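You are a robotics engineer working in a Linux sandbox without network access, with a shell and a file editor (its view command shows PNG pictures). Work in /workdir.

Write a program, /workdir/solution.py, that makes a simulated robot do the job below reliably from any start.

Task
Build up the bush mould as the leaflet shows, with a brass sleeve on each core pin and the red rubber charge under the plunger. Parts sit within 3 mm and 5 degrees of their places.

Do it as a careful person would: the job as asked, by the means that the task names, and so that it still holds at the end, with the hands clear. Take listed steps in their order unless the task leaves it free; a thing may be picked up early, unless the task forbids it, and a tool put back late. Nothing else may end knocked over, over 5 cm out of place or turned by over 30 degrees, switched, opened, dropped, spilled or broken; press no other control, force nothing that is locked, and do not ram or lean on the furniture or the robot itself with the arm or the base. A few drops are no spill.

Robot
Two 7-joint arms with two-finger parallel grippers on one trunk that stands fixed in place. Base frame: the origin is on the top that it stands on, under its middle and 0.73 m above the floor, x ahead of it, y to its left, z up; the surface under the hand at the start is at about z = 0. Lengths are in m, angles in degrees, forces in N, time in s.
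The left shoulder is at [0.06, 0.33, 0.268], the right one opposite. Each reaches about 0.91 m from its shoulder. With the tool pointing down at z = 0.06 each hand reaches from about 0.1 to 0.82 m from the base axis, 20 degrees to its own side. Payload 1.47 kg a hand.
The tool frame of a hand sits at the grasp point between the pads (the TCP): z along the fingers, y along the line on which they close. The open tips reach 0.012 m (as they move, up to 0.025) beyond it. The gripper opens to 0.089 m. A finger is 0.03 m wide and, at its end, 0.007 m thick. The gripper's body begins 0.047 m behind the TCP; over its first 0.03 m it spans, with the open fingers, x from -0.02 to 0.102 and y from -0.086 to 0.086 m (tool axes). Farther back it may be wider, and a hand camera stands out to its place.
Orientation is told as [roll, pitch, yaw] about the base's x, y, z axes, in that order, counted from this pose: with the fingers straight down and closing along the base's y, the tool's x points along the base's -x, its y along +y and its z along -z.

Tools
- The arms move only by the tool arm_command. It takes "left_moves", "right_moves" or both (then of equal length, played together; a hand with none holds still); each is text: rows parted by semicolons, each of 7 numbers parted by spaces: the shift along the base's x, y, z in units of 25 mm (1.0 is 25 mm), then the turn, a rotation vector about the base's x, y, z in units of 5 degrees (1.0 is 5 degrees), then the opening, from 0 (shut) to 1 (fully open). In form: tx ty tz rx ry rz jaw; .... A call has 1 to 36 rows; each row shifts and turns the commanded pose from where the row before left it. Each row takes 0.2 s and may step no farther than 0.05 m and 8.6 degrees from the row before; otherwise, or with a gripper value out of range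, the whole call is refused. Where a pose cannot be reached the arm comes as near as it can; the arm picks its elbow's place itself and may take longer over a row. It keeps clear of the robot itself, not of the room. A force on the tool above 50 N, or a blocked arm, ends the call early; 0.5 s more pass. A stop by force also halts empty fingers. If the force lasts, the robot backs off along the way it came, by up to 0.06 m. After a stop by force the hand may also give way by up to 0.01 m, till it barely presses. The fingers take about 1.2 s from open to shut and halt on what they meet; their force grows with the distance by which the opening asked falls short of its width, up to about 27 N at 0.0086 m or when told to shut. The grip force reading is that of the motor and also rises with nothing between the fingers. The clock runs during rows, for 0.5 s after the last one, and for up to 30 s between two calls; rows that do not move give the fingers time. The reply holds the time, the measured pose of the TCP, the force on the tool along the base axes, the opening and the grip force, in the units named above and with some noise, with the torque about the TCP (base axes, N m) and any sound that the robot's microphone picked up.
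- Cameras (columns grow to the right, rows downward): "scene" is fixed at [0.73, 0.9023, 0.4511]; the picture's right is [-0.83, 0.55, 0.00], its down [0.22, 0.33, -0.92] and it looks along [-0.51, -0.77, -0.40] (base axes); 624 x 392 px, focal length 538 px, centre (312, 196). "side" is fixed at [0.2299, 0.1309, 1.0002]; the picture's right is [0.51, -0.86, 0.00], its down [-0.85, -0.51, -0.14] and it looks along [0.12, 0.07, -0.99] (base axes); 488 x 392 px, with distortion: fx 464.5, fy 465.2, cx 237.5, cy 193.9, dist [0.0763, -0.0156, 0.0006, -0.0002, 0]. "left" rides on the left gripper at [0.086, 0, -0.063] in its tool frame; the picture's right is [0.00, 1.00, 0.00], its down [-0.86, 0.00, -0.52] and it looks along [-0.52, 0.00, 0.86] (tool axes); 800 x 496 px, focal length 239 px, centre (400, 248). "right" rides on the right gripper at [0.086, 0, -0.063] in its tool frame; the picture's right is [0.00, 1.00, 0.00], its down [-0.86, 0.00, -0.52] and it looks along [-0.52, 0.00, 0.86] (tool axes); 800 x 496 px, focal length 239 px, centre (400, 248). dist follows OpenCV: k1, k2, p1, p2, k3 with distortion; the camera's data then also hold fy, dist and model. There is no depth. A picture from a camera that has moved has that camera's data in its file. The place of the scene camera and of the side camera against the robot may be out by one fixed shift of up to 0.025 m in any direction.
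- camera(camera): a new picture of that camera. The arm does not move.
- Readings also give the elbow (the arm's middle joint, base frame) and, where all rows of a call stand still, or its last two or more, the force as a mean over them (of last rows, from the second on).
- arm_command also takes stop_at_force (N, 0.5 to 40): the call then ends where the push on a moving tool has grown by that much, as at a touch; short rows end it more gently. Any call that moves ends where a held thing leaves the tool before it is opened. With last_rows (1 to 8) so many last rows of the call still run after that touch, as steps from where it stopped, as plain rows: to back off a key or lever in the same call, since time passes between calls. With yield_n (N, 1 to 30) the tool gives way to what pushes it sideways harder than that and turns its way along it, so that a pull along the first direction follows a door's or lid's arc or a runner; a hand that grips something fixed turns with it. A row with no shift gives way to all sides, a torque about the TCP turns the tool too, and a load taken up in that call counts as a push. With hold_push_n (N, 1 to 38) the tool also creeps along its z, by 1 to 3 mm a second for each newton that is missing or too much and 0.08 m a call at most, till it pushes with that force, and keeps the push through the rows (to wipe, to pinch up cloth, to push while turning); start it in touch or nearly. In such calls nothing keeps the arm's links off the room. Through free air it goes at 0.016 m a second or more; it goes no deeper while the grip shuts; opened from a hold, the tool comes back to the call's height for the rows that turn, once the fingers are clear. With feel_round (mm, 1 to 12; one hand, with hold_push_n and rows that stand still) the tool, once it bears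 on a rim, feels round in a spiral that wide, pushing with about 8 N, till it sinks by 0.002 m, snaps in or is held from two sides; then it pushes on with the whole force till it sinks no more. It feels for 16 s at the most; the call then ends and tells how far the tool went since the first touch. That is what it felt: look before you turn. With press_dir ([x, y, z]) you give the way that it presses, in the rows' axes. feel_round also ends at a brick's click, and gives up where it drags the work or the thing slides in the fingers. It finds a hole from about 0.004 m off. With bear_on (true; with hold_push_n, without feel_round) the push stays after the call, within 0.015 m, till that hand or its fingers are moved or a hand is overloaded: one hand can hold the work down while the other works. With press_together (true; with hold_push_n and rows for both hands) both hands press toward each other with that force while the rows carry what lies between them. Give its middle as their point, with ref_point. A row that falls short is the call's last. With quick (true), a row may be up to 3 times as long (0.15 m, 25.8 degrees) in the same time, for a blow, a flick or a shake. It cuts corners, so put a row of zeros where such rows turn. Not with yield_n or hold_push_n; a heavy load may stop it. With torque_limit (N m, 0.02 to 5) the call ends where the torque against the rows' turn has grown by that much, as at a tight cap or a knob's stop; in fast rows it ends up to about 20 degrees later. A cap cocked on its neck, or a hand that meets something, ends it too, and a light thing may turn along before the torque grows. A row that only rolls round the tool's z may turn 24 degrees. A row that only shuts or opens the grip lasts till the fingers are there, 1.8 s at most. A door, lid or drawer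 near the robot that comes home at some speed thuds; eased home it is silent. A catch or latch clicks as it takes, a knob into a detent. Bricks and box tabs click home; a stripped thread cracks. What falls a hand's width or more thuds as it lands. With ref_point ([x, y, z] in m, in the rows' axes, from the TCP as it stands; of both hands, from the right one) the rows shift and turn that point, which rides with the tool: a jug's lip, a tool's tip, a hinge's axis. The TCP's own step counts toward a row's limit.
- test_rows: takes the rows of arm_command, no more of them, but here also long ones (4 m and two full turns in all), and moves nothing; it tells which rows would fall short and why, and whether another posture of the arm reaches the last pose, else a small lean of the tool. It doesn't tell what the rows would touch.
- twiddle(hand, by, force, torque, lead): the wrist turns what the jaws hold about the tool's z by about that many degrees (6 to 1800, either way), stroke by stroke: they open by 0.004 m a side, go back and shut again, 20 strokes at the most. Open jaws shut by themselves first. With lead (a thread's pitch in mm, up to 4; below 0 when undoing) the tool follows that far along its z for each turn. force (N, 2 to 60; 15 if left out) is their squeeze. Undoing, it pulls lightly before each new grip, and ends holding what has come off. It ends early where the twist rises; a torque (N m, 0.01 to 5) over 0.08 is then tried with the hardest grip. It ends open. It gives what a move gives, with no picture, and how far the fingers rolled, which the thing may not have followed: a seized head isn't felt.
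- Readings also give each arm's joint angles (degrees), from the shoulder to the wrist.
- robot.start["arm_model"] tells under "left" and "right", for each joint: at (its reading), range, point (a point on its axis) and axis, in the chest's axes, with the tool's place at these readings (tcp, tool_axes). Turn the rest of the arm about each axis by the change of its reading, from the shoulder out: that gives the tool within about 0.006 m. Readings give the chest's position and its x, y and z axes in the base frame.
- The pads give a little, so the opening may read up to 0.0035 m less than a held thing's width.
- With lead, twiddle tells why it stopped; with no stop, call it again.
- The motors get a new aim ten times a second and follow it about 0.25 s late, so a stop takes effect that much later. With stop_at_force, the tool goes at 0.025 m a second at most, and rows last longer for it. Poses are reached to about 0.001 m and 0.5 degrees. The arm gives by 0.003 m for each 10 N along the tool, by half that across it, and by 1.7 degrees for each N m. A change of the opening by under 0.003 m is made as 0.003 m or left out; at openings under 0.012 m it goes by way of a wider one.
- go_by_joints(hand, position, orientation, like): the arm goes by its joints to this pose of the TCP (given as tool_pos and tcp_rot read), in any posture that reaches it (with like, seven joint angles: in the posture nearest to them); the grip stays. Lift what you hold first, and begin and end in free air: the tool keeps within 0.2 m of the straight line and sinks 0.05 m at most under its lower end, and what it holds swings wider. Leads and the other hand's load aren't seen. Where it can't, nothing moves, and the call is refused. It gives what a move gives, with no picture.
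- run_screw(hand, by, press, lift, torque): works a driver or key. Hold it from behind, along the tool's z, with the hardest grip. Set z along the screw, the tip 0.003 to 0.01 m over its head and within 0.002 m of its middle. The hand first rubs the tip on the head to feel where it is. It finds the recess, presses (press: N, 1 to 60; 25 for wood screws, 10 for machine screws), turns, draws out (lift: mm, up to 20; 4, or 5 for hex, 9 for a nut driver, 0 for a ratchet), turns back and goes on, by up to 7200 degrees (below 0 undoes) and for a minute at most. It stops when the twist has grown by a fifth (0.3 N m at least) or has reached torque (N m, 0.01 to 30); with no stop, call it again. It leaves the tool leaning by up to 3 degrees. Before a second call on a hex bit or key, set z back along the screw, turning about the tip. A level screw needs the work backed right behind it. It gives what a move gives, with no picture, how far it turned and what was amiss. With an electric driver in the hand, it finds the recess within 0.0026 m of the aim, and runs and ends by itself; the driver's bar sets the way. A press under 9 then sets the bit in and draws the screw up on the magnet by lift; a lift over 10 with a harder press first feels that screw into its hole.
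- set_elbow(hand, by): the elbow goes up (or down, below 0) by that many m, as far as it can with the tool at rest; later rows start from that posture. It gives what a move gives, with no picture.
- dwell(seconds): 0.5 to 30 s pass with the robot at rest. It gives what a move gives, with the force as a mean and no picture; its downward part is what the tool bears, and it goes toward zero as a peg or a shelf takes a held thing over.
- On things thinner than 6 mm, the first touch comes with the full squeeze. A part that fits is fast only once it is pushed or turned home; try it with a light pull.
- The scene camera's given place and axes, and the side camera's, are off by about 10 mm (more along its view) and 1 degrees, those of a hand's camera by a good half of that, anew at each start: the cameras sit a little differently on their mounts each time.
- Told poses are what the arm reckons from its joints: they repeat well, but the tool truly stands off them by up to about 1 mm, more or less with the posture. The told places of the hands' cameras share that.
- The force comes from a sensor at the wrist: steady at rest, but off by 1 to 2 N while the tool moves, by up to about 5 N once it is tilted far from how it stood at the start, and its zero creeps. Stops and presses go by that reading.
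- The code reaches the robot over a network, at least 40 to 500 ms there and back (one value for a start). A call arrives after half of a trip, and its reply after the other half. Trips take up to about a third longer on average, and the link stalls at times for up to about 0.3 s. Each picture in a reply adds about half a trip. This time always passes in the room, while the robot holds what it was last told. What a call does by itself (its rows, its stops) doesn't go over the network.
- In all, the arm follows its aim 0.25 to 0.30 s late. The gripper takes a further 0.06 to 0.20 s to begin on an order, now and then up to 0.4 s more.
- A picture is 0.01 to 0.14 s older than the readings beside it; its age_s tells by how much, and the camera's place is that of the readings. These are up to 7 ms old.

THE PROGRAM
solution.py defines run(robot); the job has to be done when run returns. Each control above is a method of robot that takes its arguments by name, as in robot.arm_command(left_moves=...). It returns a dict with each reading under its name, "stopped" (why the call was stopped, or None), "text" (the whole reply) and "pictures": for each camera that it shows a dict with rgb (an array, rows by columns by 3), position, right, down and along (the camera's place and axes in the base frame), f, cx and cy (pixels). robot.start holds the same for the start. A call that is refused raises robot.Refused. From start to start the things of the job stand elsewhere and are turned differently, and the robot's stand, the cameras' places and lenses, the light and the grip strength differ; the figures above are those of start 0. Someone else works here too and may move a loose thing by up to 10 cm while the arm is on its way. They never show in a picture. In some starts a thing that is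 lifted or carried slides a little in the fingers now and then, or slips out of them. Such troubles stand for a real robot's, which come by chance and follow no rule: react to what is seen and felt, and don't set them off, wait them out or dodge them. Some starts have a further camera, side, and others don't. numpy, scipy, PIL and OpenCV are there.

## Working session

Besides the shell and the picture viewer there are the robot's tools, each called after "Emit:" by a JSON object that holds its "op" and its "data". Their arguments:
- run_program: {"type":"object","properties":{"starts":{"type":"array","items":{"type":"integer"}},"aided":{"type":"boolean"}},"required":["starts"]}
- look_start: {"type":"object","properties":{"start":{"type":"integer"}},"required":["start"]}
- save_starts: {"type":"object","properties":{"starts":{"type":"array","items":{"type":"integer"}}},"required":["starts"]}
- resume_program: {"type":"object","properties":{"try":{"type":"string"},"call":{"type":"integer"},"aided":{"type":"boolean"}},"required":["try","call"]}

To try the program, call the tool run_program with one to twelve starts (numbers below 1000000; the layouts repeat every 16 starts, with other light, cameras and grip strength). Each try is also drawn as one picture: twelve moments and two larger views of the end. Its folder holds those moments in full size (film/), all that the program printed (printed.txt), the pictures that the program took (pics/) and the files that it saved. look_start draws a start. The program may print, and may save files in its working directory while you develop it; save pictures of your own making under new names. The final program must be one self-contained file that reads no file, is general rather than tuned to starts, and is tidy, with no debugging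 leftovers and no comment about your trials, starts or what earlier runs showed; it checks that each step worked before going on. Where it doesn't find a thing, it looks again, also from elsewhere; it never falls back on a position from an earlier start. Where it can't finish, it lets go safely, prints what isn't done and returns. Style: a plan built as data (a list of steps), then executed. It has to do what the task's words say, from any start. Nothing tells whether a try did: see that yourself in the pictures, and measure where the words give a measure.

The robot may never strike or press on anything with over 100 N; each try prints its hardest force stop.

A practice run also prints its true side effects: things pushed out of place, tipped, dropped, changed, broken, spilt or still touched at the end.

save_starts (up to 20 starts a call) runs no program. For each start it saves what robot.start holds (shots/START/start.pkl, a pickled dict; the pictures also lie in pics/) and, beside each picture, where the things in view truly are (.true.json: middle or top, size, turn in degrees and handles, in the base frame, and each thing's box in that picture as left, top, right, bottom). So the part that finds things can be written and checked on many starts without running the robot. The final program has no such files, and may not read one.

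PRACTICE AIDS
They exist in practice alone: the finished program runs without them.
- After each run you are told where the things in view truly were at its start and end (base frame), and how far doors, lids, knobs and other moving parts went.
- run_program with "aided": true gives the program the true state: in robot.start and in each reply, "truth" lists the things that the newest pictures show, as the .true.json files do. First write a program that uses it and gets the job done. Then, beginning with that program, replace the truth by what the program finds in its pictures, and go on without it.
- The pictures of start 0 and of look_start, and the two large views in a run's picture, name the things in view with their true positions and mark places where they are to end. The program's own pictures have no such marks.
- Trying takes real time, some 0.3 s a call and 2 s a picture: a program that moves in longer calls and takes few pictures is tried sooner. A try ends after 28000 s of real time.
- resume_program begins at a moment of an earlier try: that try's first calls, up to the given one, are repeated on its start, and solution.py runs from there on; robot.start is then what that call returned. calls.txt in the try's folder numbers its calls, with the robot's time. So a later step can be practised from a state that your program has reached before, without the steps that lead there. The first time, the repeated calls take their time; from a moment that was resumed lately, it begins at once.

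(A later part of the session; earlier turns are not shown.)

```bash
cd /workdir && cat src/d_arm.py src/e_sight.py
```

```text
# ---------------------------------------------------------------------------------------------------
# The arms
# ---------------------------------------------------------------------------------------------------

FULL_OPENING = 0.0887
ROW_SHIFT, ROW_TURN, ROWS_A_CALL = 0.025, 5.0, 36
JOINT_LOW = np.array([-165, -105, -165, 36, -120, 8, -166])
JOINT_HIGH = np.array([165, 105, 165, 179, 120, 165, 166])
FACING_IN = pose(yaw=180) @ DOWN
PARKED = {"left": (65, 0.30, 0.40), "right": (-15, 0.26, 0.40)}  # bearing, radius and height about the shoulder


def tip_reach(opening):
    """How far the finger tips stand beyond the TCP; they swing on 55 mm links."""
    return -0.0297 + np.sqrt(0.055 ** 2 - (opening / 2 - 0.009) ** 2)


def finger_boxes(opening):
    """Both fingers with their links, as boxes (low, high) in the tool frame."""
    tip, inner = tip_reach(opening), opening / 2
    outer = min(inner + 0.05, 0.087)
    one = [((-0.015, inner, tip - 0.012), (0.015, inner + 0.007, tip)),
           ((-0.015, inner, tip - 0.046), (0.015, inner + 0.014, tip - 0.012)),
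           ((-0.014, inner, tip - 0.056), (0.014, inner + 0.026, tip - 0.040)),
           ((-0.014, inner, -0.090), (0.014, outer, tip - 0.056))]
    return one + [((lo[0], -hi[1], lo[2]), (hi[0], -lo[1], hi[2])) for lo, hi in one]


PALM_BOX = ((-0.028, -0.054, -0.090), (0.028, 0.054, -0.045))
HAND_BOXES = [PALM_BOX,
              ((-0.039, -0.055, -0.175), (0.039, 0.055, -0.085)),
              ((-0.058, -0.019, -0.125), (-0.025, 0.019, -0.073)),
              ((0.035, -0.016, -0.125), (0.108, 0.016, -0.056))]
HAND_CORNERS = np.vstack([corners(*box) for box in HAND_BOXES])


def camera_pose(picture):
    out = np.eye(4)
    out[:3, :3] = Rotation.from_matrix(np.c_[picture["right"], picture["down"], picture["along"]]).as_matrix()
    out[:3, 3] = picture["position"]
    return out


class Arm:
    """One arm: its kinematics, its newest readings and its moves."""

    def __init__(self, robot, name):
        self.robot, self.name = robot, name
        model, chest = robot.start["arm_model"][name], np.array(robot.start["chest position"])
        self.model_angles = np.array(model["at"])
        self.points = np.array(model["point"]) + chest
        self.axes = unit(np.array(model["axis"]))
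        self.model_tool = np.eye(4)
        self.model_tool[:3, :3] = Rotation.from_matrix(np.array(model["tool_axes"]).T).as_matrix()
        self.model_tool[:3, 3] = np.array(model["tcp"]) + chest
        self.shoulder = self.points[0]
        self.side = np.sign(self.shoulder[1])
        self.parked = self.from_polar(*PARKED[name])
        self.jaw = 1.0
        self.read(robot.start)
        self.lens = inverse(self.tool) @ camera_pose(robot.start["pictures"][name])
        self.mount = np.eye(4)  # from where the camera is told to be to where it truly is
        self.calibrated = False
        self.held = None       # the thing in the fingers
        self.hold = None       # its pose in the tool frame, as last seen
        self.firm_hold = None  # and as it was gripped, or after it last slid

    @property
    def load(self):
        """The held thing where it now is."""
        return self.held and Thing(self.held.shape, self.tool @ self.hold)

    @property
    def grips(self):
        """Whether the held thing keeps the fingers apart."""
        return self.opening > self.held.shape.width - 0.0045

    def read(self, reply):
        roll, pitch, yaw = reply[self.name + "_tcp_rot"]
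        self.tool = pose(*reply[self.name + "_tool_pos"], yaw, pitch, roll) @ DOWN
        self.angles = np.array(reply[self.name + "_joint angles"])
        self.force = np.array(reply[self.name + "_ft_force"])
        self.opening = reply[self.name + "_gripper_width"]
        self.squeeze = reply[self.name + "_grasp_force"]
        log_reply(self, reply)  #DEV
        return reply["stopped"]

    def forward(self, angles):
        """Tool poses, joint points and joint axes for a batch of postures."""
        turns = np.radians(np.atleast_2d(angles) - self.model_angles)
        rotation, shift = np.tile(np.eye(3), (len(turns), 1, 1)), np.zeros((len(turns), 3))
        points, axes = [], []
        for point, axis, turn in zip(self.points, self.axes, turns.T):
            points.append(rotation @ point + shift)
            axes.append(rotation @ axis)
            rotation = rotation @ Rotation.from_rotvec(turn[:, None] * axis).as_matrix()
            shift = points[-1] - rotation @ point
        tools = np.tile(np.eye(4), (len(turns), 1, 1))
        tools[:, :3, :3] = rotation @ self.model_tool[:3, :3]
        tools[:, :3, 3] = rotation @ self.model_tool[:3, 3] + shift
        return tools, np.stack(points, 1), np.stack(axes, 1)

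    def postures(self, tools):
        """Elbow-up postures for a batch of tool poses, and which of them are within reach and limits."""
        tools = np.array(tools).reshape(-1, 4, 4)
        out = tools[:, :3, 3] - 0.25 * tools[:, :3, 2] - self.shoulder
        bearing = np.degrees(np.arctan2(out[:, 1], out[:, 0]))
        spin = wrap(np.degrees(np.arctan2(-tools[:, 0, 1], tools[:, 1, 1])) - bearing - 180)
        angles = np.tile([0.0, 0.0, 0.0, 130.0, 0.0, 55.0, 0.0], (len(tools), 1))
        angles[:, 0], angles[:, 6] = self.axes[0, 2] * bearing, -self.axes[0, 2] * spin
        moving = np.array([1, 1, 0, 1, 1, 1, 1])
        for _ in range(22):
            now, points, axes = self.forward(angles)
            turn = Rotation.from_matrix(tools[:, :3, :3] @ now[:, :3, :3].transpose(0, 2, 1)).as_rotvec()
            error = np.c_[tools[:, :3, 3] - now[:, :3, 3], 0.3 * turn]
            if np.abs(error).max() < 1e-4:
                break
            rates = np.concatenate([np.cross(axes, now[:, None, :3, 3] - points), 0.3 * axes], 2) * moving[:, None]
            damped = rates.transpose(0, 2, 1) @ rates + 5e-5 * np.eye(6)
            step = (rates @ np.linalg.solve(damped, error[..., None]))[..., 0]
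            angles += np.degrees(step * np.minimum(1, 0.4 / (np.abs(step).max(1, keepdims=True) + 1e-9)))
        angles[:, 6] = wrap(angles[:, 6])
        within = ((angles > JOINT_LOW) & (angles < JOINT_HIGH)).all(1)
        return angles, within & (np.linalg.norm(error, axis=1) < 0.5 * MM)

    def links(self, angles):
        """Balls (centres, radii) that cover the arm from its upper arm to its flange."""
        tools, points, _ = self.forward(angles)
        flange = tools[:, :3, 3] - 0.18 * tools[:, :3, 2]
        limbs = [(points[:, 1], points[:, 3], 0.075), (points[:, 3], points[:, 5], 0.068),
                 (points[:, 6] - 0.1 * tools[:, :3, 2], flange, 0.045)]
        shares = np.linspace(0, 1, 8)[1:]
        centres = [a + share * (b - a) for a, b, _ in limbs for share in shares]
        return np.stack(centres, 1), np.repeat([limb[2] for limb in limbs], len(shares))

    def to_polar(self, tool):
        """A tool pose as bearing, radius, height, spin, pitch and roll about the shoulder."""
        x, y = tool[:2, 3] - self.shoulder[:2]
        bearing = np.degrees(np.arctan2(y, x))
        local = (pose(yaw=-bearing) @ tool @ inverse(FACING_IN))[:3, :3]
        return np.r_[bearing, np.hypot(x, y), tool[2, 3], Rotation.from_matrix(local).as_euler("ZYX", degrees=True)]

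    def from_polar(self, bearing, radius, z, spin=0.0, pitch=0.0, roll=0.0):
        return pose(*self.shoulder[:2], yaw=bearing) @ pose(radius, 0, z, spin, pitch, roll) @ FACING_IN

    def rows(self, path):
        """The rows that lead from the present pose through the poses of a path."""
        rows, last = [], self.tool
        for tool in path:
            shift = (tool[:3, 3] - last[:3, 3]) / ROW_SHIFT
            turn = Rotation.from_matrix(tool[:3, :3] @ last[:3, :3].T).as_rotvec(degrees=True) / ROW_TURN
            count = int(max(np.linalg.norm(shift) / 1.9, np.linalg.norm(turn) / 1.65)) + 1
            rows += [" ".join(f"{value:.4f}" for value in [*shift / count, *turn / count, self.jaw])] * count
            last = tool
        return rows

    def follow(self, path, **options):
        """Moves through the poses of a path; gives the reason if it was stopped."""
        rows = self.rows(path + [path[-1]] * 2)
        for first in range(0, len(rows), ROWS_A_CALL):
            moves = {self.name + "_moves": ";".join(rows[first:first + ROWS_A_CALL])}
            stopped = self.read(self.robot.arm_command(**moves, **options))
            if stopped:
                return stopped
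        return None

    def straight(self, goal, step=0.02, **options):
        """Moves along a straight line, by about a step each row."""
        turn = Rotation.from_matrix(goal[:3, :3] @ self.tool[:3, :3].T).as_rotvec()
        shift = goal[:3, 3] - self.tool[:3, 3]
        count = int(max(np.linalg.norm(shift) / step, np.degrees(np.linalg.norm(turn)) / 5)) + 1
        path = []
        for share in np.arange(1, count + 1) / count:
            tool = twist(np.r_[0, 0, 0, share * turn]) @ self.tool
            tool[:3, 3] = self.tool[:3, 3] + share * shift
            path.append(tool)
        return self.follow(path, **options)

    def by_joints(self, goal):
        """Goes to a pose in the elbow-up posture; tells whether the robot found a way."""
        angles, _ = self.postures(goal)
        turn = Rotation.from_matrix((goal @ DOWN)[:3, :3]).as_euler("xyz", degrees=True)
        try:
            return not self.read(self.robot.go_by_joints(hand=self.name, position=goal[:3, 3].tolist(),
                                                         orientation=turn.tolist(), like=angles[0].tolist()))
        except self.robot.Refused:
            return False

    def lift_elbow(self):
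        """Brings the elbow back up if it has swung aside."""
        if abs(self.angles[2]) > 25:
            log("elbow")  #DEV
            self.read(self.robot.set_elbow(hand=self.name, by=0.1))

    def set_opening(self, opening):
        self.jaw = float(np.clip(opening / FULL_OPENING, 0, 1))
        self.follow([self.tool])

    def release(self):
        self.held = None
        self.set_opening(self.opening + 0.009)

    def look(self):
        return View(self.robot.camera(camera=self.name)["pictures"][self.name], self)


# ---------------------------------------------------------------------------------------------------
# Seeing: fitting known outlines to the pictures of the hand cameras
# ---------------------------------------------------------------------------------------------------

def spread(x, y, z, roll, pitch, yaw):
    """How far a pose may be off, in millimetres and degrees."""
    return np.r_[np.array([x, y, z]) * MM, np.radians([roll, pitch, yaw])]


STANDING = spread(15, 15, 0.5, 0.2, 0.2, 8)
STANDING_ROD = spread(15, 15, 0.5, 0.2, 0.2, 0.01)
CAMERA_MOUNT = spread(6, 6, 8, 0.6, 0.6, 0.6)


class View:
    """A picture of a hand camera, with the hand's state when it was taken."""

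    def __init__(self, picture, arm):
        self.arm, self.opening, self.told = arm, arm.opening, camera_pose(picture)
        self.tool = self.told @ inverse(arm.lens)
        self.load = arm.held and Thing(arm.held.shape, self.tool @ arm.hold)
        self.focal, self.centre = picture["f"], np.array([picture["cx"], picture["cy"]]) - 0.5
        self.image = cv2.GaussianBlur(picture["rgb"].astype(np.float32), (0, 0), 0.7)
        self.size = np.array(self.image.shape[1::-1])
        log_view(self, picture)  #DEV

    @property
    def camera(self):
        return self.told @ self.arm.mount

    def project(self, points):
        """Pixels of points, and which of them lie in the picture."""
        local = apply(inverse(self.camera), points)
        pixels = local[..., :2] / np.maximum(local[..., 2:], 1e-3) * self.focal + self.centre
        return pixels, (local[..., 2] > 0.058) & ((pixels > 3) & (pixels < self.size - 4)).all(-1)

    def behind_hand(self, points, grown=1.5 * MM):
        back = inverse(self.tool)
        eye, points = apply(back, self.camera[:3, 3]), apply(back, points)
        hidden = np.zeros(len(points), bool)
        for low, high in finger_boxes(self.opening) + [PALM_BOX]:
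            hidden |= crosses_box(eye, points, np.array(low) - grown, np.array(high) + grown)
        return hidden

    def covered(self, points, grown=1.5 * MM):
        """Which points lie behind the hand or what it holds."""
        hidden = self.behind_hand(points, grown)
        return hidden | self.load.hides(self.camera[:3, 3], points, grown) if self.load else hidden

    def sample(self, pixels):
        pixels = pixels.astype(np.float32)
        return cv2.remap(self.image, pixels[..., 0], pixels[..., 1], cv2.INTER_LINEAR, borderMode=cv2.BORDER_REPLICATE)

    def visible_edges(self, thing, scene):
        """The unhidden outline of a thing: its points, their pixels, the normals there, the darker sides."""
        eye = self.camera[:3, 3]
        step = np.clip(5 * np.linalg.norm(thing.middle - eye) / self.focal, 0.002, 0.008)
        points, directions, dark_left = outline(thing.shape, apply(inverse(thing.pose), eye), step)
        points, directions = apply(thing.pose, points), directions @ thing.pose[:3, :3].T
        pixels, seen = self.project(points)
        run = self.project(points + 0.1 * MM * directions)[0] - pixels
        seen &= np.linalg.norm(run, axis=1) > 0.3 * 0.1 * MM * self.focal / np.linalg.norm(points - eye, axis=1)
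        if seen.any():
            seen &= ~(self.behind_hand(points, 0.5 * MM) if thing is self.arm.held else self.covered(points))
            if not (thing.shape.radius or thing.shape.rounding):
                seen &= ~thing.hides(eye, points)
            for other in scene:
                if other not in (thing, self.arm.held) and np.linalg.norm(other.middle - thing.middle) < 0.2:
                    seen &= ~other.hides(eye, points)
        normals = unit(run[seen])[:, ::-1] * (-1, 1)
        return points[seen], pixels[seen], normals, dark_left[seen]

    def find_edges(self, pixels, normals, dark_left, reach):
        """How far along each normal the likeliest edge lies, and how plain it is (0 to 1)."""
        offsets = np.arange(-2 * reach - 1.5, 2 * reach + 1.6, 0.5)
        lines = pixels[:, None] + offsets[:, None] * normals[:, None]
        sideways = normals[:, None, ::-1] * (1, -1)
        profile = sum(self.sample(lines + side * sideways) for side in (-1.2, 0, 1.2)) / 3
        change = profile[:, 2:] - profile[:, :-2]
        slope = np.linalg.norm(change, axis=2)
        before, here, after = slope[:, :-2], slope[:, 1:-1], slope[:, 2:]
        contrast = here / (profile[:, 2:-2].mean(2) + 60)
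        plain = contrast ** 2 / (contrast ** 2 + 0.035 ** 2) * ((here >= before) & (here > after))
        plain *= ~dark_left[:, None] | (change[:, 1:-1].sum(2) > 0)
        places = offsets[2:-2] + 0.25 * (before - after) / np.minimum(before - 2 * here + after, -1e-6)
        liking = plain * np.minimum(contrast, 0.4) ** 0.3 * np.exp(-0.5 * (offsets[2:-2] / reach) ** 2)
        best = np.arange(len(pixels)), liking.argmax(1)
        return np.where(plain[best] > 0, places[best], 0), plain[best]


@dataclass
class Unknown:
    """Things that move as one, with the pivot and the spread of their doubtful pose."""
    things: list
    pivot: np.ndarray
    spread: np.ndarray
    moved: np.ndarray = field(default_factory=lambda: np.zeros(6))

    def move(self, step):
        motion = self.pivot @ twist(step) @ inverse(self.pivot)
        self.pivot, self.moved = motion @ self.pivot, self.moved + step
        for thing in self.things:
            thing.pose = motion @ thing.pose


def resting(things):
    """The doubt about a group that rests on something level."""
    root = things[0]
    return Unknown(things, pose(*root.middle[:2], root.pose[2, 3], heading(root.pose)),
                   STANDING_ROD if root.shape.radius and root.upright else STANDING)


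def fit(views, unknowns, scene=(), reach=6.0, calibrate=None):
    """Draws the outlines of things onto the edges in pictures; an arm's camera mount may be fitted as well."""
    count = 6 * len(unknowns) + 6
    stiffness = np.concatenate([unknown.spread for unknown in unknowns] + [CAMERA_MOUNT]) ** -2.0
    mount_moved = np.zeros(6)
    for reach in np.r_[np.geomspace(reach, 1.2, 2 + int(2 * np.log2(reach))), 1.2]:
        rates, misses, weights = [], [], []
        for (index, unknown), view in itertools.product(enumerate(unknowns), views):
            for thing in unknown.things:
                points, pixels, normals, dark_left = view.visible_edges(thing, scene)
                if len(points) < 4:
                    continue
                miss, plain = view.find_edges(pixels, normals, dark_left, reach)
                local = apply(inverse(view.camera), points)
                pull = np.c_[normals * view.focal, -((pixels - view.centre) * normals).sum(1)] / local[:, 2:]
                turned = pull @ view.camera[:3, :3].T @ unknown.pivot[:3, :3]
                rate = np.zeros((len(points), count))
                rate[:, 6 * index:6 * index + 6] = np.c_[turned, np.cross(apply(inverse(unknown.pivot), points), turned)]
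                if view.arm is calibrate:
                    rate[:, -6:] = -np.c_[pull, np.cross(local, pull)]
                rates.append(rate), misses.append(miss), weights.append(plain)
        if not rates:
            return
        rates, misses, weights = np.vstack(rates), np.concatenate(misses), np.concatenate(weights)
        moved, step = np.concatenate([unknown.moved for unknown in unknowns] + [mount_moved]), np.zeros(count)
        for scale in np.array([1.0, 0.7, 0.5, 0.4, 0.4]) * reach:
            trust = weights / (1 + ((misses - rates @ step) / scale) ** 2) ** 2 / (1 + reach / 2) ** 2
            step = np.linalg.solve(rates.T @ (rates * trust[:, None]) + np.diag(stiffness),
                                   rates.T @ (trust * misses) - stiffness * moved)
        for index, unknown in enumerate(unknowns):
            unknown.move(step[6 * index:6 * index + 6])
        if calibrate:
            calibrate.mount, mount_moved = calibrate.mount @ twist(step[-6:]), mount_moved + step[-6:]


def support(views, things, scene=()):
    """The share of the things' visible outlines that lies on edges in the pictures, in both directions alike."""
    total, count = 0.0, 4
    for view in views:
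        met, expected = np.zeros((2, 2)), 0.5 * np.eye(2)
        for thing in things:
            _, pixels, normals, dark_left = view.visible_edges(thing, scene)
            if len(pixels):
                miss, plain = view.find_edges(pixels, normals, dark_left, 1.0)
                met += normals.T @ (normals * (plain * np.exp(-0.5 * miss ** 2))[:, None])
                expected += normals.T @ normals
        total += (np.trace(expected) - 1) * np.sqrt(max(np.linalg.det(met), 0) / np.linalg.det(expected))
        count += np.trace(expected) - 1
    return float(total / count)


def move_group(things, frame):
    motion = frame @ inverse(things[0].pose)
    for thing in things:
        thing.pose = motion @ thing.pose


def best_fit(views, things, scene, pivot, doubt, starts, reach):
    """Fits a group from several starts about a pivot; keeps the best result and gives its support."""
    before, results = things[0].pose, []
    for start in starts:
        move_group(things, pivot @ start @ inverse(pivot) @ before)
        fit(views, [Unknown(things, pivot @ start, doubt)], scene, reach)
        results.append((support(views, things, scene), things[0].pose))
    share, frame = max(results, key=lambda result: result[0])
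    move_group(things, frame)
    return share


def fit_resting(views, things, scene, starts, reach=4.0):
    """Fits a group by moving it along the level face that it rests on; gives its support."""
    before, doubt = things[0].pose, resting(things)
    share = best_fit(views, things, scene, doubt.pivot, doubt.spread, starts, reach)
    after = things[0].pose @ inverse(before) @ doubt.pivot
    move_group(things, pose(*after[:2, 3], doubt.pivot[2, 3], heading(after)) @ inverse(doubt.pivot) @ before)
    return share
```

```bash
cd /workdir && cat src/f_search.py src/g_plan.py
```

```text
# ---------------------------------------------------------------------------------------------------
# Searching: where on the bench do the pictures look like a thing?
# ---------------------------------------------------------------------------------------------------

WORK_AREA = ((0.0, -0.30), (1.0, 0.80))
REACHED_AREA = ((-0.1, -0.8), (1.0, 0.9))
LEAFLET_AREA = ((0.2, -0.6), (1.1, 0.6))


def ramp(values, low, high):
    return np.clip((values - low) / (high - low), 0, 1)


def colour_layers(tones):
    """How much each pixel is of each colour, from log colours relative to the bench's."""
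    light, red, blue = tones.mean(-1), tones[..., 0] - tones[..., 1], tones[..., 2] - tones[..., 1]
    grey = ramp(np.abs(red), 0.25, 0.13) * ramp(np.abs(blue - 0.04), 0.25, 0.14)
    return {"black": ramp(light, -0.6, -1.2), "dark": ramp(light, -0.2, -0.55) * grey,
            "steel": ramp(light, -0.6, -0.3) * grey, "blue": ramp(blue - red, 0.3, 0.5),
            "red": ramp(red, 0.32, 0.5), "brass": ramp(blue, -0.18, -0.4) * ramp(red, 0.5, 0.35)}


def bench_colour(view):
    """The colour of the bare bench in a picture: the brighter half of what it shows of the work area."""
    grid = np.mgrid[0.05:0.9:0.01, -0.1:0.5:0.01, 0:1].reshape(3, -1).T
    pixels, seen = view.project(grid)
    seen &= ~view.covered(grid)
    colours = view.sample(pixels[seen][None])[0] if seen.sum() > 20 else view.image.reshape(-1, 3)
    return np.median(colours[colours.sum(1) >= np.median(colours.sum(1))], axis=0)


def hand_mask(view):
    """0 where the hand or its load covers a picture, else 1."""
    columns, rows = np.meshgrid(*(np.arange(2, size, 4) for size in view.size))
    rays = np.c_[(np.c_[columns.ravel(), rows.ravel()] - view.centre) / view.focal, np.ones(rows.size)]
    free = ~view.covered(apply(view.camera, rays), 4 * MM).reshape(rows.shape)
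    return cv2.resize(free.astype(np.float32), tuple(view.size))


def marks(layer, weight, points, directions=None):
    """Template marks (layer, point, direction, weight) that share a weight."""
    directions = [None] * len(points) if directions is None else directions
    return [(layer, point, direction, weight / len(points)) for point, direction in zip(points, directions)]


def level_loop(length, width, z):
    return corners((-length / 2, -width / 2, z), (length / 2, width / 2, z))[[0, 4, 6, 2]]


def template(shape):
    """The marks by which a thing that stands on the bench is known."""
    top = shape.height
    if shape is LEAFLET:
        rules = [(on_leaflet(-0.2, up), on_leaflet(0.2, up)) for up in LEAFLET_RULES[1:5]]
        picture = np.array([on_leaflet(x, 0.047) for x in (0.035, 0.05, 0.15, 0.165)])
        return marks("edge", 2.0, *along_edges(rules, 0.02)) + marks("blue", 0.5, picture)
    if shape is SLEEVE:
        out = marks("black", 0.3, np.array([(0, 0, top)]))
        for z in top * np.array([0.35, 0.6, 0.85]):
            out += marks(shape.colour, 0.3, circle(0, 0, z, shape.radius / 2, 4))
            out += marks(shape.colour, -0.3, circle(0, 0, z, shape.radius + 0.007, 8))
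        return out
    if shape.radius:
        return (marks(shape.name, 1.0, np.outer([0.15, 0.4, 0.65, 0.9], (0, 0, top)))
                + marks("edge", 0.5, *along_loop(circle(0, 0, top, shape.radius - TAPER / 2, 24), 0.003)))
    out = marks("edge", 1.0, *along_loop(level_loop(shape.length, shape.width, top), 0.008))
    face = along_loop(level_loop(shape.length - 0.014, shape.width - 0.014, top), 0.016)[0]
    if shape.colour:
        out += marks(shape.colour, 0.7, face) + marks("busy", -0.3, face)
    if shape.colour not in ("", "steel"):
        out += marks(shape.colour, -0.5, along_loop(level_loop(shape.length + 0.02, shape.width + 0.02, top), 0.02)[0])
    if shape.colour and shape.holes:
        out += marks("black", 0.5, np.array([(x, y, top) for x, y, _ in shape.holes]))
    return out


def fallen_template(shape):
    """The marks of a thing that lies on its side, along x."""
    if not shape.radius:
        thing, above = Thing(shape, on_side(shape)), np.array([0, 0, 1.0])
        points, directions = along_edges([apply(thing.pose, edge) for edge in straight_edges(shape)], 0.006)
        seen = ~thing.hides(above, points) & (np.abs(directions[:, 2]) < 0.5) & (points[:, 2] > 0.008)
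        return marks("edge", 1.0, points[seen], directions[seen])
    length, size = shape.height, shape.radius
    ends = level_loop(length, 2 * size, size)
    axis = along_edges([((-length / 2, 0, size), (length / 2, 0, size))], 0.004)
    around = along_loop(level_loop(length + 0.012, 2 * size + 0.012, size), 0.006)[0]
    colour = {SLEEVE: "brass", GUIDE_PIN: "black", CORE_PIN: "busy"}[shape]
    return (marks("edge", 0.7, *along_edges([ends[:2], ends[2:]], 0.004))
            + marks("edge", 0.5, *along_edges([ends[1:3], ends[::3]], 0.003))
            + marks(colour, 0.6, axis[0]) + marks(colour, -0.4, around))


def joint_template(things):
    """The marks of a thing with what is set into it, as far as they show from above, in the frame of the first."""
    out = []
    for thing in things:
        if len(things) > 1 and thing.shape in (CORE_PIN, SLEEVE):
            continue
        local = inverse(things[0].pose) @ thing.pose
        for layer, point, direction, weight in template(thing.shape):
            place = apply(thing.pose, point)
            if not any(other.hides(place + (0, 0, 1), place[None])[0] for other in things if other is not thing):
                out.append((layer, apply(local, point), None if direction is None else local[:3, :3] @ direction, weight))
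    return out


def flanks(layers, rays, radius):
    """How much each cell lies between two edges that run away from the camera, as an upright rod's do."""
    x, y = unit(rays).astype(np.float32).transpose(2, 0, 1)
    along_ray = layers["cos"] * (x * x - y * y) + layers["sin"] * 2 * x * y
    rows, columns = np.indices(x.shape, np.float32)
    return np.minimum(*(cv2.remap(along_ray, columns + side * x, rows - side * y, cv2.INTER_LINEAR)
                        for side in (radius, -radius)))


class Chart:
    """Pictures laid onto level planes over a part of the bench, and averaged there."""

    MARGIN = 0.1

    def __init__(self, views, area, cell):
        self.views = [(view, bench_colour(view), hand_mask(view)) for view in views]
        self.cell, self.origin = cell, np.array(area[0]) - self.MARGIN
        self.xs, self.ys = (np.arange(low - self.MARGIN, high + self.MARGIN, cell) for low, high in zip(*area))
        self.levels = {}

    def grid(self, z):
        return np.stack(np.meshgrid(self.xs, self.ys, [z], indexing="ij"), -1)[:, :, 0]

    def level(self, z):
        """The layers of the plane at a height: colours, edges by their doubled angle, busyness and pins."""
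        z = round(z / self.cell) * self.cell
        if z not in self.levels:
            grid, sums, total = self.grid(z), {}, 0.02 * len(self.views)
            for view, bench, mask in self.views:
                pixels, seen = view.project(grid)
                weight = seen * cv2.remap(mask, *pixels.astype(np.float32).transpose(2, 0, 1), cv2.INTER_LINEAR)
                weight = (weight * unit(grid - view.camera[:3, 3])[..., 2] ** 2).astype(np.float32)
                tones = np.log((view.sample(pixels) + 15) / (bench + 15))
                across, along = (cv2.Sobel(tones, -1, *order) / 8 for order in ((0, 1), (1, 0)))
                scale = 1 / ((across ** 2 + along ** 2).sum(2) + 0.06 ** 2)
                layers = colour_layers(tones) | {
                    "cos": (along ** 2 - across ** 2).sum(2) * scale, "sin": -2 * (across * along).sum(2) * scale,
                    "busy": 1 - 0.06 ** 2 * scale}
                for pin in (CORE_PIN, GUIDE_PIN):
                    layers[pin.name] = flanks(layers, (grid - view.camera[:3, 3])[..., :2], pin.radius / self.cell)
                for name, layer in layers.items():
                    sums[name] = sums.get(name, 0) + weight * layer
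                total = total + weight
            self.levels[z] = {name: cv2.GaussianBlur(layer / total, (0, 0), 0.7) for name, layer in sums.items()}
        return self.levels[z]

    def bare_spots(self, things):
        """Places of the bench around some things, each with the radius that is bare but for those things."""
        layers, every = self.level(0.0), int(0.02 / self.cell)
        taken = np.any([thing.contains(self.grid(0.0), 0.02) for thing in things], 0)
        bare = taken | (layers["steel"] > 0.5) & (layers["busy"] < 0.3)
        radius = cv2.distanceTransform(bare.astype(np.uint8), cv2.DIST_L2, 3) * self.cell
        regions = cv2.connectedComponents((radius > 0.02).astype(np.uint8))[1]
        radius[regions != np.bincount(regions[taken & (regions > 0)], minlength=1).argmax()] = 0
        return np.dstack([self.grid(0.0)[..., :2], radius])[::every, ::every].reshape(-1, 3)

    def best_poses(self, pattern, period, count, z=0.0, solids=()):
        """The free poses at a height at which a template fits best, each with its share of the full score."""
        size = max(np.hypot(*mark[1][:2]) for mark in pattern)
        pad = int(size / self.cell) + 2
        padded = {}
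        shape = len(self.xs), len(self.ys)
        best, best_yaw = np.full(shape, -1.0), np.zeros(shape)
        for yaw in np.linspace(0, period, int(np.radians(period) * size / (1.8 * self.cell)) + 1, endpoint=False):
            turn, score = pose(yaw=yaw), np.zeros(shape, np.float32)
            for layer, point, direction, weight in pattern:
                terms = [(layer, weight)]
                if layer == "edge":
                    doubled = 2 * (np.arctan2(direction[1], direction[0]) + np.radians(yaw))
                    terms = [("cos", weight * np.cos(doubled)), ("sin", weight * np.sin(doubled))]
                x, y = np.rint(apply(turn, point)[:2] / self.cell).astype(int) + pad
                for name, factor in terms:
                    key = name, round(point[2] / self.cell)
                    if key not in padded:
                        padded[key] = np.pad(self.level(z + point[2])[name], pad)
                    score += np.float32(factor) * padded[key][x:x + shape[0], y:y + shape[1]]
            best_yaw[score > best] = yaw
            best = np.maximum(best, score)
        if solids:
            best[np.any([thing.contains(self.grid(z + 0.004), 0.003) for thing in solids], 0)] = -1
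        if z:
            best[~np.any([thing.contains(self.grid(z - 0.001)) for thing in solids], 0)] = -1
        edge, apart = int(self.MARGIN / self.cell), int(min(0.012 + size / 8, size) / self.cell)
        inner = best[edge:-edge, edge:-edge]
        poses, full = [], sum(max(mark[3], 0) for mark in pattern)
        for _ in range(count):
            x, y = np.array(np.unravel_index(inner.argmax(), inner.shape)) + edge
            if best[x, y] > 0:
                poses.append((pose(self.xs[x], self.ys[y], z, best_yaw[x, y]), best[x, y] / full))
            best[max(x - apart, 0):x + apart + 1, max(y - apart, 0):y + apart + 1] = -1
        return poses


# ---------------------------------------------------------------------------------------------------
# Planning: room for the hand, grips and routes
# ---------------------------------------------------------------------------------------------------

TRAVEL_HEIGHT = 0.098  # what hangs lowest from a hand passes over every pin at this height
PAD_DEPTH = 0.008      # from the finger tips to the middle of what they hold
GRAZING = 0.0012       # how close the tips come to the face that a rod lies on


def balls(points, radius):
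    return np.c_[points, np.full(len(points), radius)]


def trunk_balls(arms):
    """The arms' columns and the mast between them."""
    mast = [balls(spaced((0, 0, 0), (0, 0, 0.06), 0.01), 0.049),
            balls(spaced((-0.09, 0, 0.098), (0.058, 0, 0.098), 0.01), 0.032),
            balls(spaced((0, 0, 0.11), (-0.2, 0, 0.76), 0.02), 0.035)]
    return np.vstack(mast + [balls(spaced((*arm.shoulder[:2], 0), arm.shoulder, 0.015), 0.068) for arm in arms])


class Room:
    """What one arm has to keep clear of while the other one is parked."""

    def __init__(self, arm, arms, things):
        self.arm = arm
        bulky = [trunk_balls(arms)]
        for other in arms:
            if other is not arm:
                centres, radii = other.links(other.angles if distance(other.tool, other.parked) < 0.02 else other.postures(other.parked)[0])
                bulky += [np.c_[centres[0], radii + 0.02], balls([other.shoulder], 0.14),
                          balls(apply(other.parked, [(0, 0, -0.02), (0.03, 0, -0.1)]), 0.11)]
        bulky += [balls(thing.skin(), 0.008) for thing in things if thing.shape is LEAFLET]
        self.bulky = np.vstack(bulky)
        self.all = np.vstack(bulky + [balls(thing.skin(), 0) for thing in things if thing.shape is not LEAFLET])

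    def around(self, frame, boxes):
        """The least gap between some boxes in a frame and anything in the room, up to 3 cm."""
        low, high = np.array(boxes).transpose(1, 0, 2)
        local = (self.all[:, :3] - frame[:3, 3]) @ frame[:3, :3]
        reach = self.all[:, 3:] + 0.03
        near = ((local > low.min(0) - reach) & (local < high.max(0) + reach)).all(1)
        outside = np.maximum(np.maximum(low[:, None] - local[near], local[near] - high[:, None]), 0)
        return (np.linalg.norm(outside, axis=2) - self.all[near, 3]).min(initial=0.03)

    def hand_gap(self, tool, opening):
        over_bench = apply(tool, HAND_CORNERS)[:, 2].min()
        return min(over_bench, self.around(tool, finger_boxes(opening) + HAND_BOXES))

    def load_gap(self, shape, frame):
        return self.around(frame, [((-shape.length / 2, -shape.width / 2, 0),
                                    (shape.length / 2, shape.width / 2, shape.height))])

    def arm_gap(self, angles):
        """The least gap around the wrist and forearm of a posture."""
        centres, radii = self.arm.links(angles)
        beyond = np.linalg.norm(centres[0] - self.arm.shoulder, axis=1) > 0.22
        apart = np.linalg.norm(centres[0][beyond, None] - self.bulky[:, :3], axis=2)
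        return min((apart - radii[beyond, None] - self.bulky[:, 3]).min(), (centres[0, :, 2] - radii).min())

    def gap(self, tools, opening):
        """The least gap around the arm and its load over some tool poses; negative if one is out of reach."""
        postures, reached = self.arm.postures(tools)
        if not reached.all():
            return -1.0
        gaps = [min(self.hand_gap(tool, opening), self.arm_gap(angles)) for tool, angles in zip(tools, postures)]
        if self.arm.held:
            gaps += [self.load_gap(self.arm.held.shape, tool @ self.arm.hold) for tool in tools]
        return min(gaps)

    def route(self, goal, opening):
        """A free path from the tool's pose to a goal, swinging about the shoulder; None if there is none."""
        arm = self.arm
        start, end = arm.to_polar(arm.tool), arm.to_polar(goal)
        needed = min(0.012, self.gap([goal], opening) - MM, max(self.gap([arm.tool], opening), 0) - MM)
        if needed < -MM:
            return None
        for rise, (inner, outer) in itertools.product((0, 0.05, 0.12, 0.2, 0.28), ((0, 1), (0.3, 0.55), (0.3, 0.36))):
            stops = [start, start.copy(), end.copy(), end]
            for stop in stops[1:3]:
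                stop[1] = np.clip(stop[1], inner, outer)
                stop[2] = max(stop[2], min(start[2], end[2]) + rise)
            path = []
            for a, b in zip(stops, stops[1:]):
                change = np.abs(b - a)
                count = max(np.hypot(np.radians(change[0]) * max(a[1], b[1]), np.hypot(*change[1:3])) / 0.03,
                            (abs((b - a)[0] + (b - a)[3]) + change[4:].sum()) / 7.5)
                path += [arm.from_polar(*stop) for stop in np.linspace(a, b, int(np.ceil(count)) + 1)[1:]]
            path = path or [goal]
            if self.gap(path[:-1] or path, opening) >= needed:
                return path
        return None


def pad_frame(shape):
    """The middle of the pads in the tool frame, when they hold a shape."""
    return pose(z=tip_reach(shape.width) - PAD_DEPTH)


def pads_over_tips(slant):
    """How high the middle of the pads is over their lowest corner when the tool slants."""
    return PAD_DEPTH * np.cos(np.radians(slant)) + 0.015 * abs(np.sin(np.radians(slant)))


def lowest_tip(tool, opening):
    return apply(tool, np.vstack([corners(*box) for box in finger_boxes(opening)[::4]]))[:, 2].min()


def raised(tool, height):
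    """The tool moved straight up or down till its open finger tips are at a height."""
    return shifted(tool, z=height - lowest_tip(tool, 0.02))


def turns_of(shape):
    """The turns about the upright that leave a thing looking the same."""
    return [pose(yaw=yaw) for yaw in (range(0, 360, 15) if shape.radius else (0, 180))]


@dataclass
class Grip:
    pads: np.ndarray         # the middle of the pads in the thing's frame, with the tool's axes
    span: float              # how wide the thing is between the fingers
    margin: float            # the room on each side of it as they come down
    cost: float
    skew: float = 0.0        # a sideways lean at the pick only, for the farthest reach
    arm: Arm = None
    turn: np.ndarray = None  # which way round the thing is taken

    @property
    def opening(self):
        return min(self.span + 2 * self.margin, FULL_OPENING)

    def pick_tool(self, thing):
        return thing.pose @ self.turn @ self.pads @ pose(roll=self.skew) @ inverse(pad_frame(thing.shape))

    def hold(self, thing, tool):
        """The thing's pose in the tool frame once the fingers have shut at a pose and drawn it between them."""
        off = inverse(thing.pose @ self.turn @ self.pads) @ tool @ pad_frame(thing.shape)
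        pitch = np.degrees(np.arctan2(off[0, 2], off[2, 2]))
        return pad_frame(thing.shape) @ inverse(self.pads @ pose(off[0, 3], 0, off[2, 3], pitch=pitch))


def upright_grips(shape, tip_heights, skews=(0,)):
    offsets = (0,) if shape.radius else (0, -0.012, 0.012, -0.024, 0.024)
    return [Grip(pose(offset, 0, tips + pads_over_tips(lean), pitch=lean) @ DOWN, shape.width, margin,
                 0.8 * rank + (lean / 16) ** 2 + (offset / 0.014) ** 2 + 0.6 * (margin < 0.005) + (skew / 9) ** 2, skew)
            for (rank, tips), lean, offset, margin, skew in itertools.product(
                enumerate(tip_heights), (0, 7, -7, 14, -14, 21, -21, 28, -28), offsets, (0.007, 0.0035), skews)
            if not (skew and (offset or rank or margin < 0.005))]


def lying_grips(shape):
    """Slanting grips by the pads' corners, which let a lying rod be stood up."""
    grips = []
    for margin, side, lean, along in itertools.product((0.013, 0.008, 0.004), (1, -1), (30, 38, 45, 52, 60), (0, 0.012, -0.012)):
        over = GRAZING + pads_over_tips(90 - lean) - shape.radius
        tips = max(shape.height / 2 - 0.016, 0.002) + along
        pads = pose(side * over, 0, tips + pads_over_tips(lean), pitch=side * lean) @ DOWN
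        hand = apply(pads @ inverse(pad_frame(shape)), HAND_CORNERS)
        if 0.002 <= tips <= max(shape.height - 0.024, 0.002) and hand[:, 2].min() > 0.007:
            grips.append(Grip(pads, shape.width, margin, 100 * (0.013 - margin) + ((lean - 38) / 15) ** 2 + 50 * abs(along)))
    return grips


def scooping_grips(shape):
    """Grips from above at any angle to a lying rod, which only get it out of a corner."""
    grips = []
    for margin, angle, lean, aside in itertools.product((0.008, 0.003), range(0, 180, 15), (0, 15, -15, 30, -30),
                                                        (0, 0.007, -0.007, 0.014, -0.014)):
        across, along = np.abs([np.cos(np.radians(angle)), np.sin(np.radians(angle))])
        if abs(aside + 0.015 * np.sign(lean)) < 0.016:
            pads = pose(shape.radius - GRAZING - pads_over_tips(lean), 0, shape.height / 2, pitch=90)
            grips.append(Grip(pads @ pose(yaw=angle) @ pose(aside, pitch=lean), across * shape.width + along * shape.height,
                              margin, 100 * (0.008 - margin + abs(aside)) + along + 2 * across * along + (lean / 20) ** 2))
    return grips


def best_pose(room, tools, width, opening, clear_height, bound):
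    """Of some tool poses, the one that is best reached from above and has most room: (cost, index)."""
    above = [shifted(tool, z=clear_height) for tool in tools]
    postures, reached = room.arm.postures(tools + above)
    reached = reached.reshape(2, -1).all(0)
    strain = 0.4 * (postures[:, 6] / 180) ** 2 + 0.5 * ramp(postures[:, 3], 55, 36) + 0.5 * ramp(postures[:, 3], 172, 179)
    best = bound, None
    for index in sorted(np.flatnonzero(reached), key=lambda index: strain[index]):
        if strain[index] >= best[0]:
            break
        gap = min(room.hand_gap(tools[index], opening), room.hand_gap(tools[index], width) + MM)
        if gap > 0:
            gap = min(gap, room.arm_gap(postures[index]), room.arm_gap(postures[len(tools) + index]),
                      *(room.hand_gap(shifted(tools[index], z=share * clear_height), opening) for share in (0.2, 0.6, 1)))
        cost = strain[index] + 4 * ramp(gap, 0.008, 0) ** 2
        if gap > MM and cost < best[0]:
            best = cost, index
    return best


def best_place(room, shape, tool, target, floor, bound=20.0):
    """Which way round a thing, held by a tool pose in its frame, is best set at a target: (cost, turn)."""
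    turns = turns_of(shape)
    places = [target @ turn @ tool for turn in turns]
    places = [shifted(place, z=max(0, floor + 0.005 - lowest_tip(place, shape.width))) for place in places]
    cost, index = best_pose(room, places, shape.width, shape.width + 0.008, max(TRAVEL_HEIGHT - target[2, 3], 0.04), bound)
    return cost, None if index is None else turns[index]


def plan_grip(rooms, thing, grips, target=None, floor=0.0):
    """The easiest of some grips that takes a thing and, if there is a target, sets it there with the tips above a floor."""
    shape, turns, best = thing.shape, turns_of(thing.shape), None
    if not thing.upright:
        turns = [end @ pose(yaw=yaw) for end in (pose(), pose(z=shape.height, roll=180)) for yaw in (0, 180)]
    options = [(arm_cost + grip.cost, room, grip) for room, arm_cost in rooms for grip in grips]
    for cost, room, grip in sorted(options, key=lambda option: option[0]):
        bound = (best.cost if best else 20.0) - cost
        if bound <= 0:
            break
        picks = [replace(grip, turn=turn).pick_tool(thing) for turn in turns]
        pick_cost, pick = best_pose(room, picks, shape.width, grip.opening, max(TRAVEL_HEIGHT - thing.bottom, 0.04), bound)
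        if pick is None:
            continue
        place_cost, turn = (0, pose()) if target is None else best_place(room, shape, grip.pads @ inverse(pad_frame(shape)), target, floor, bound - pick_cost)
        if turn is not None:
            best = replace(grip, cost=cost + pick_cost + place_cost, arm=room.arm, turn=turns[pick])
    return best
```

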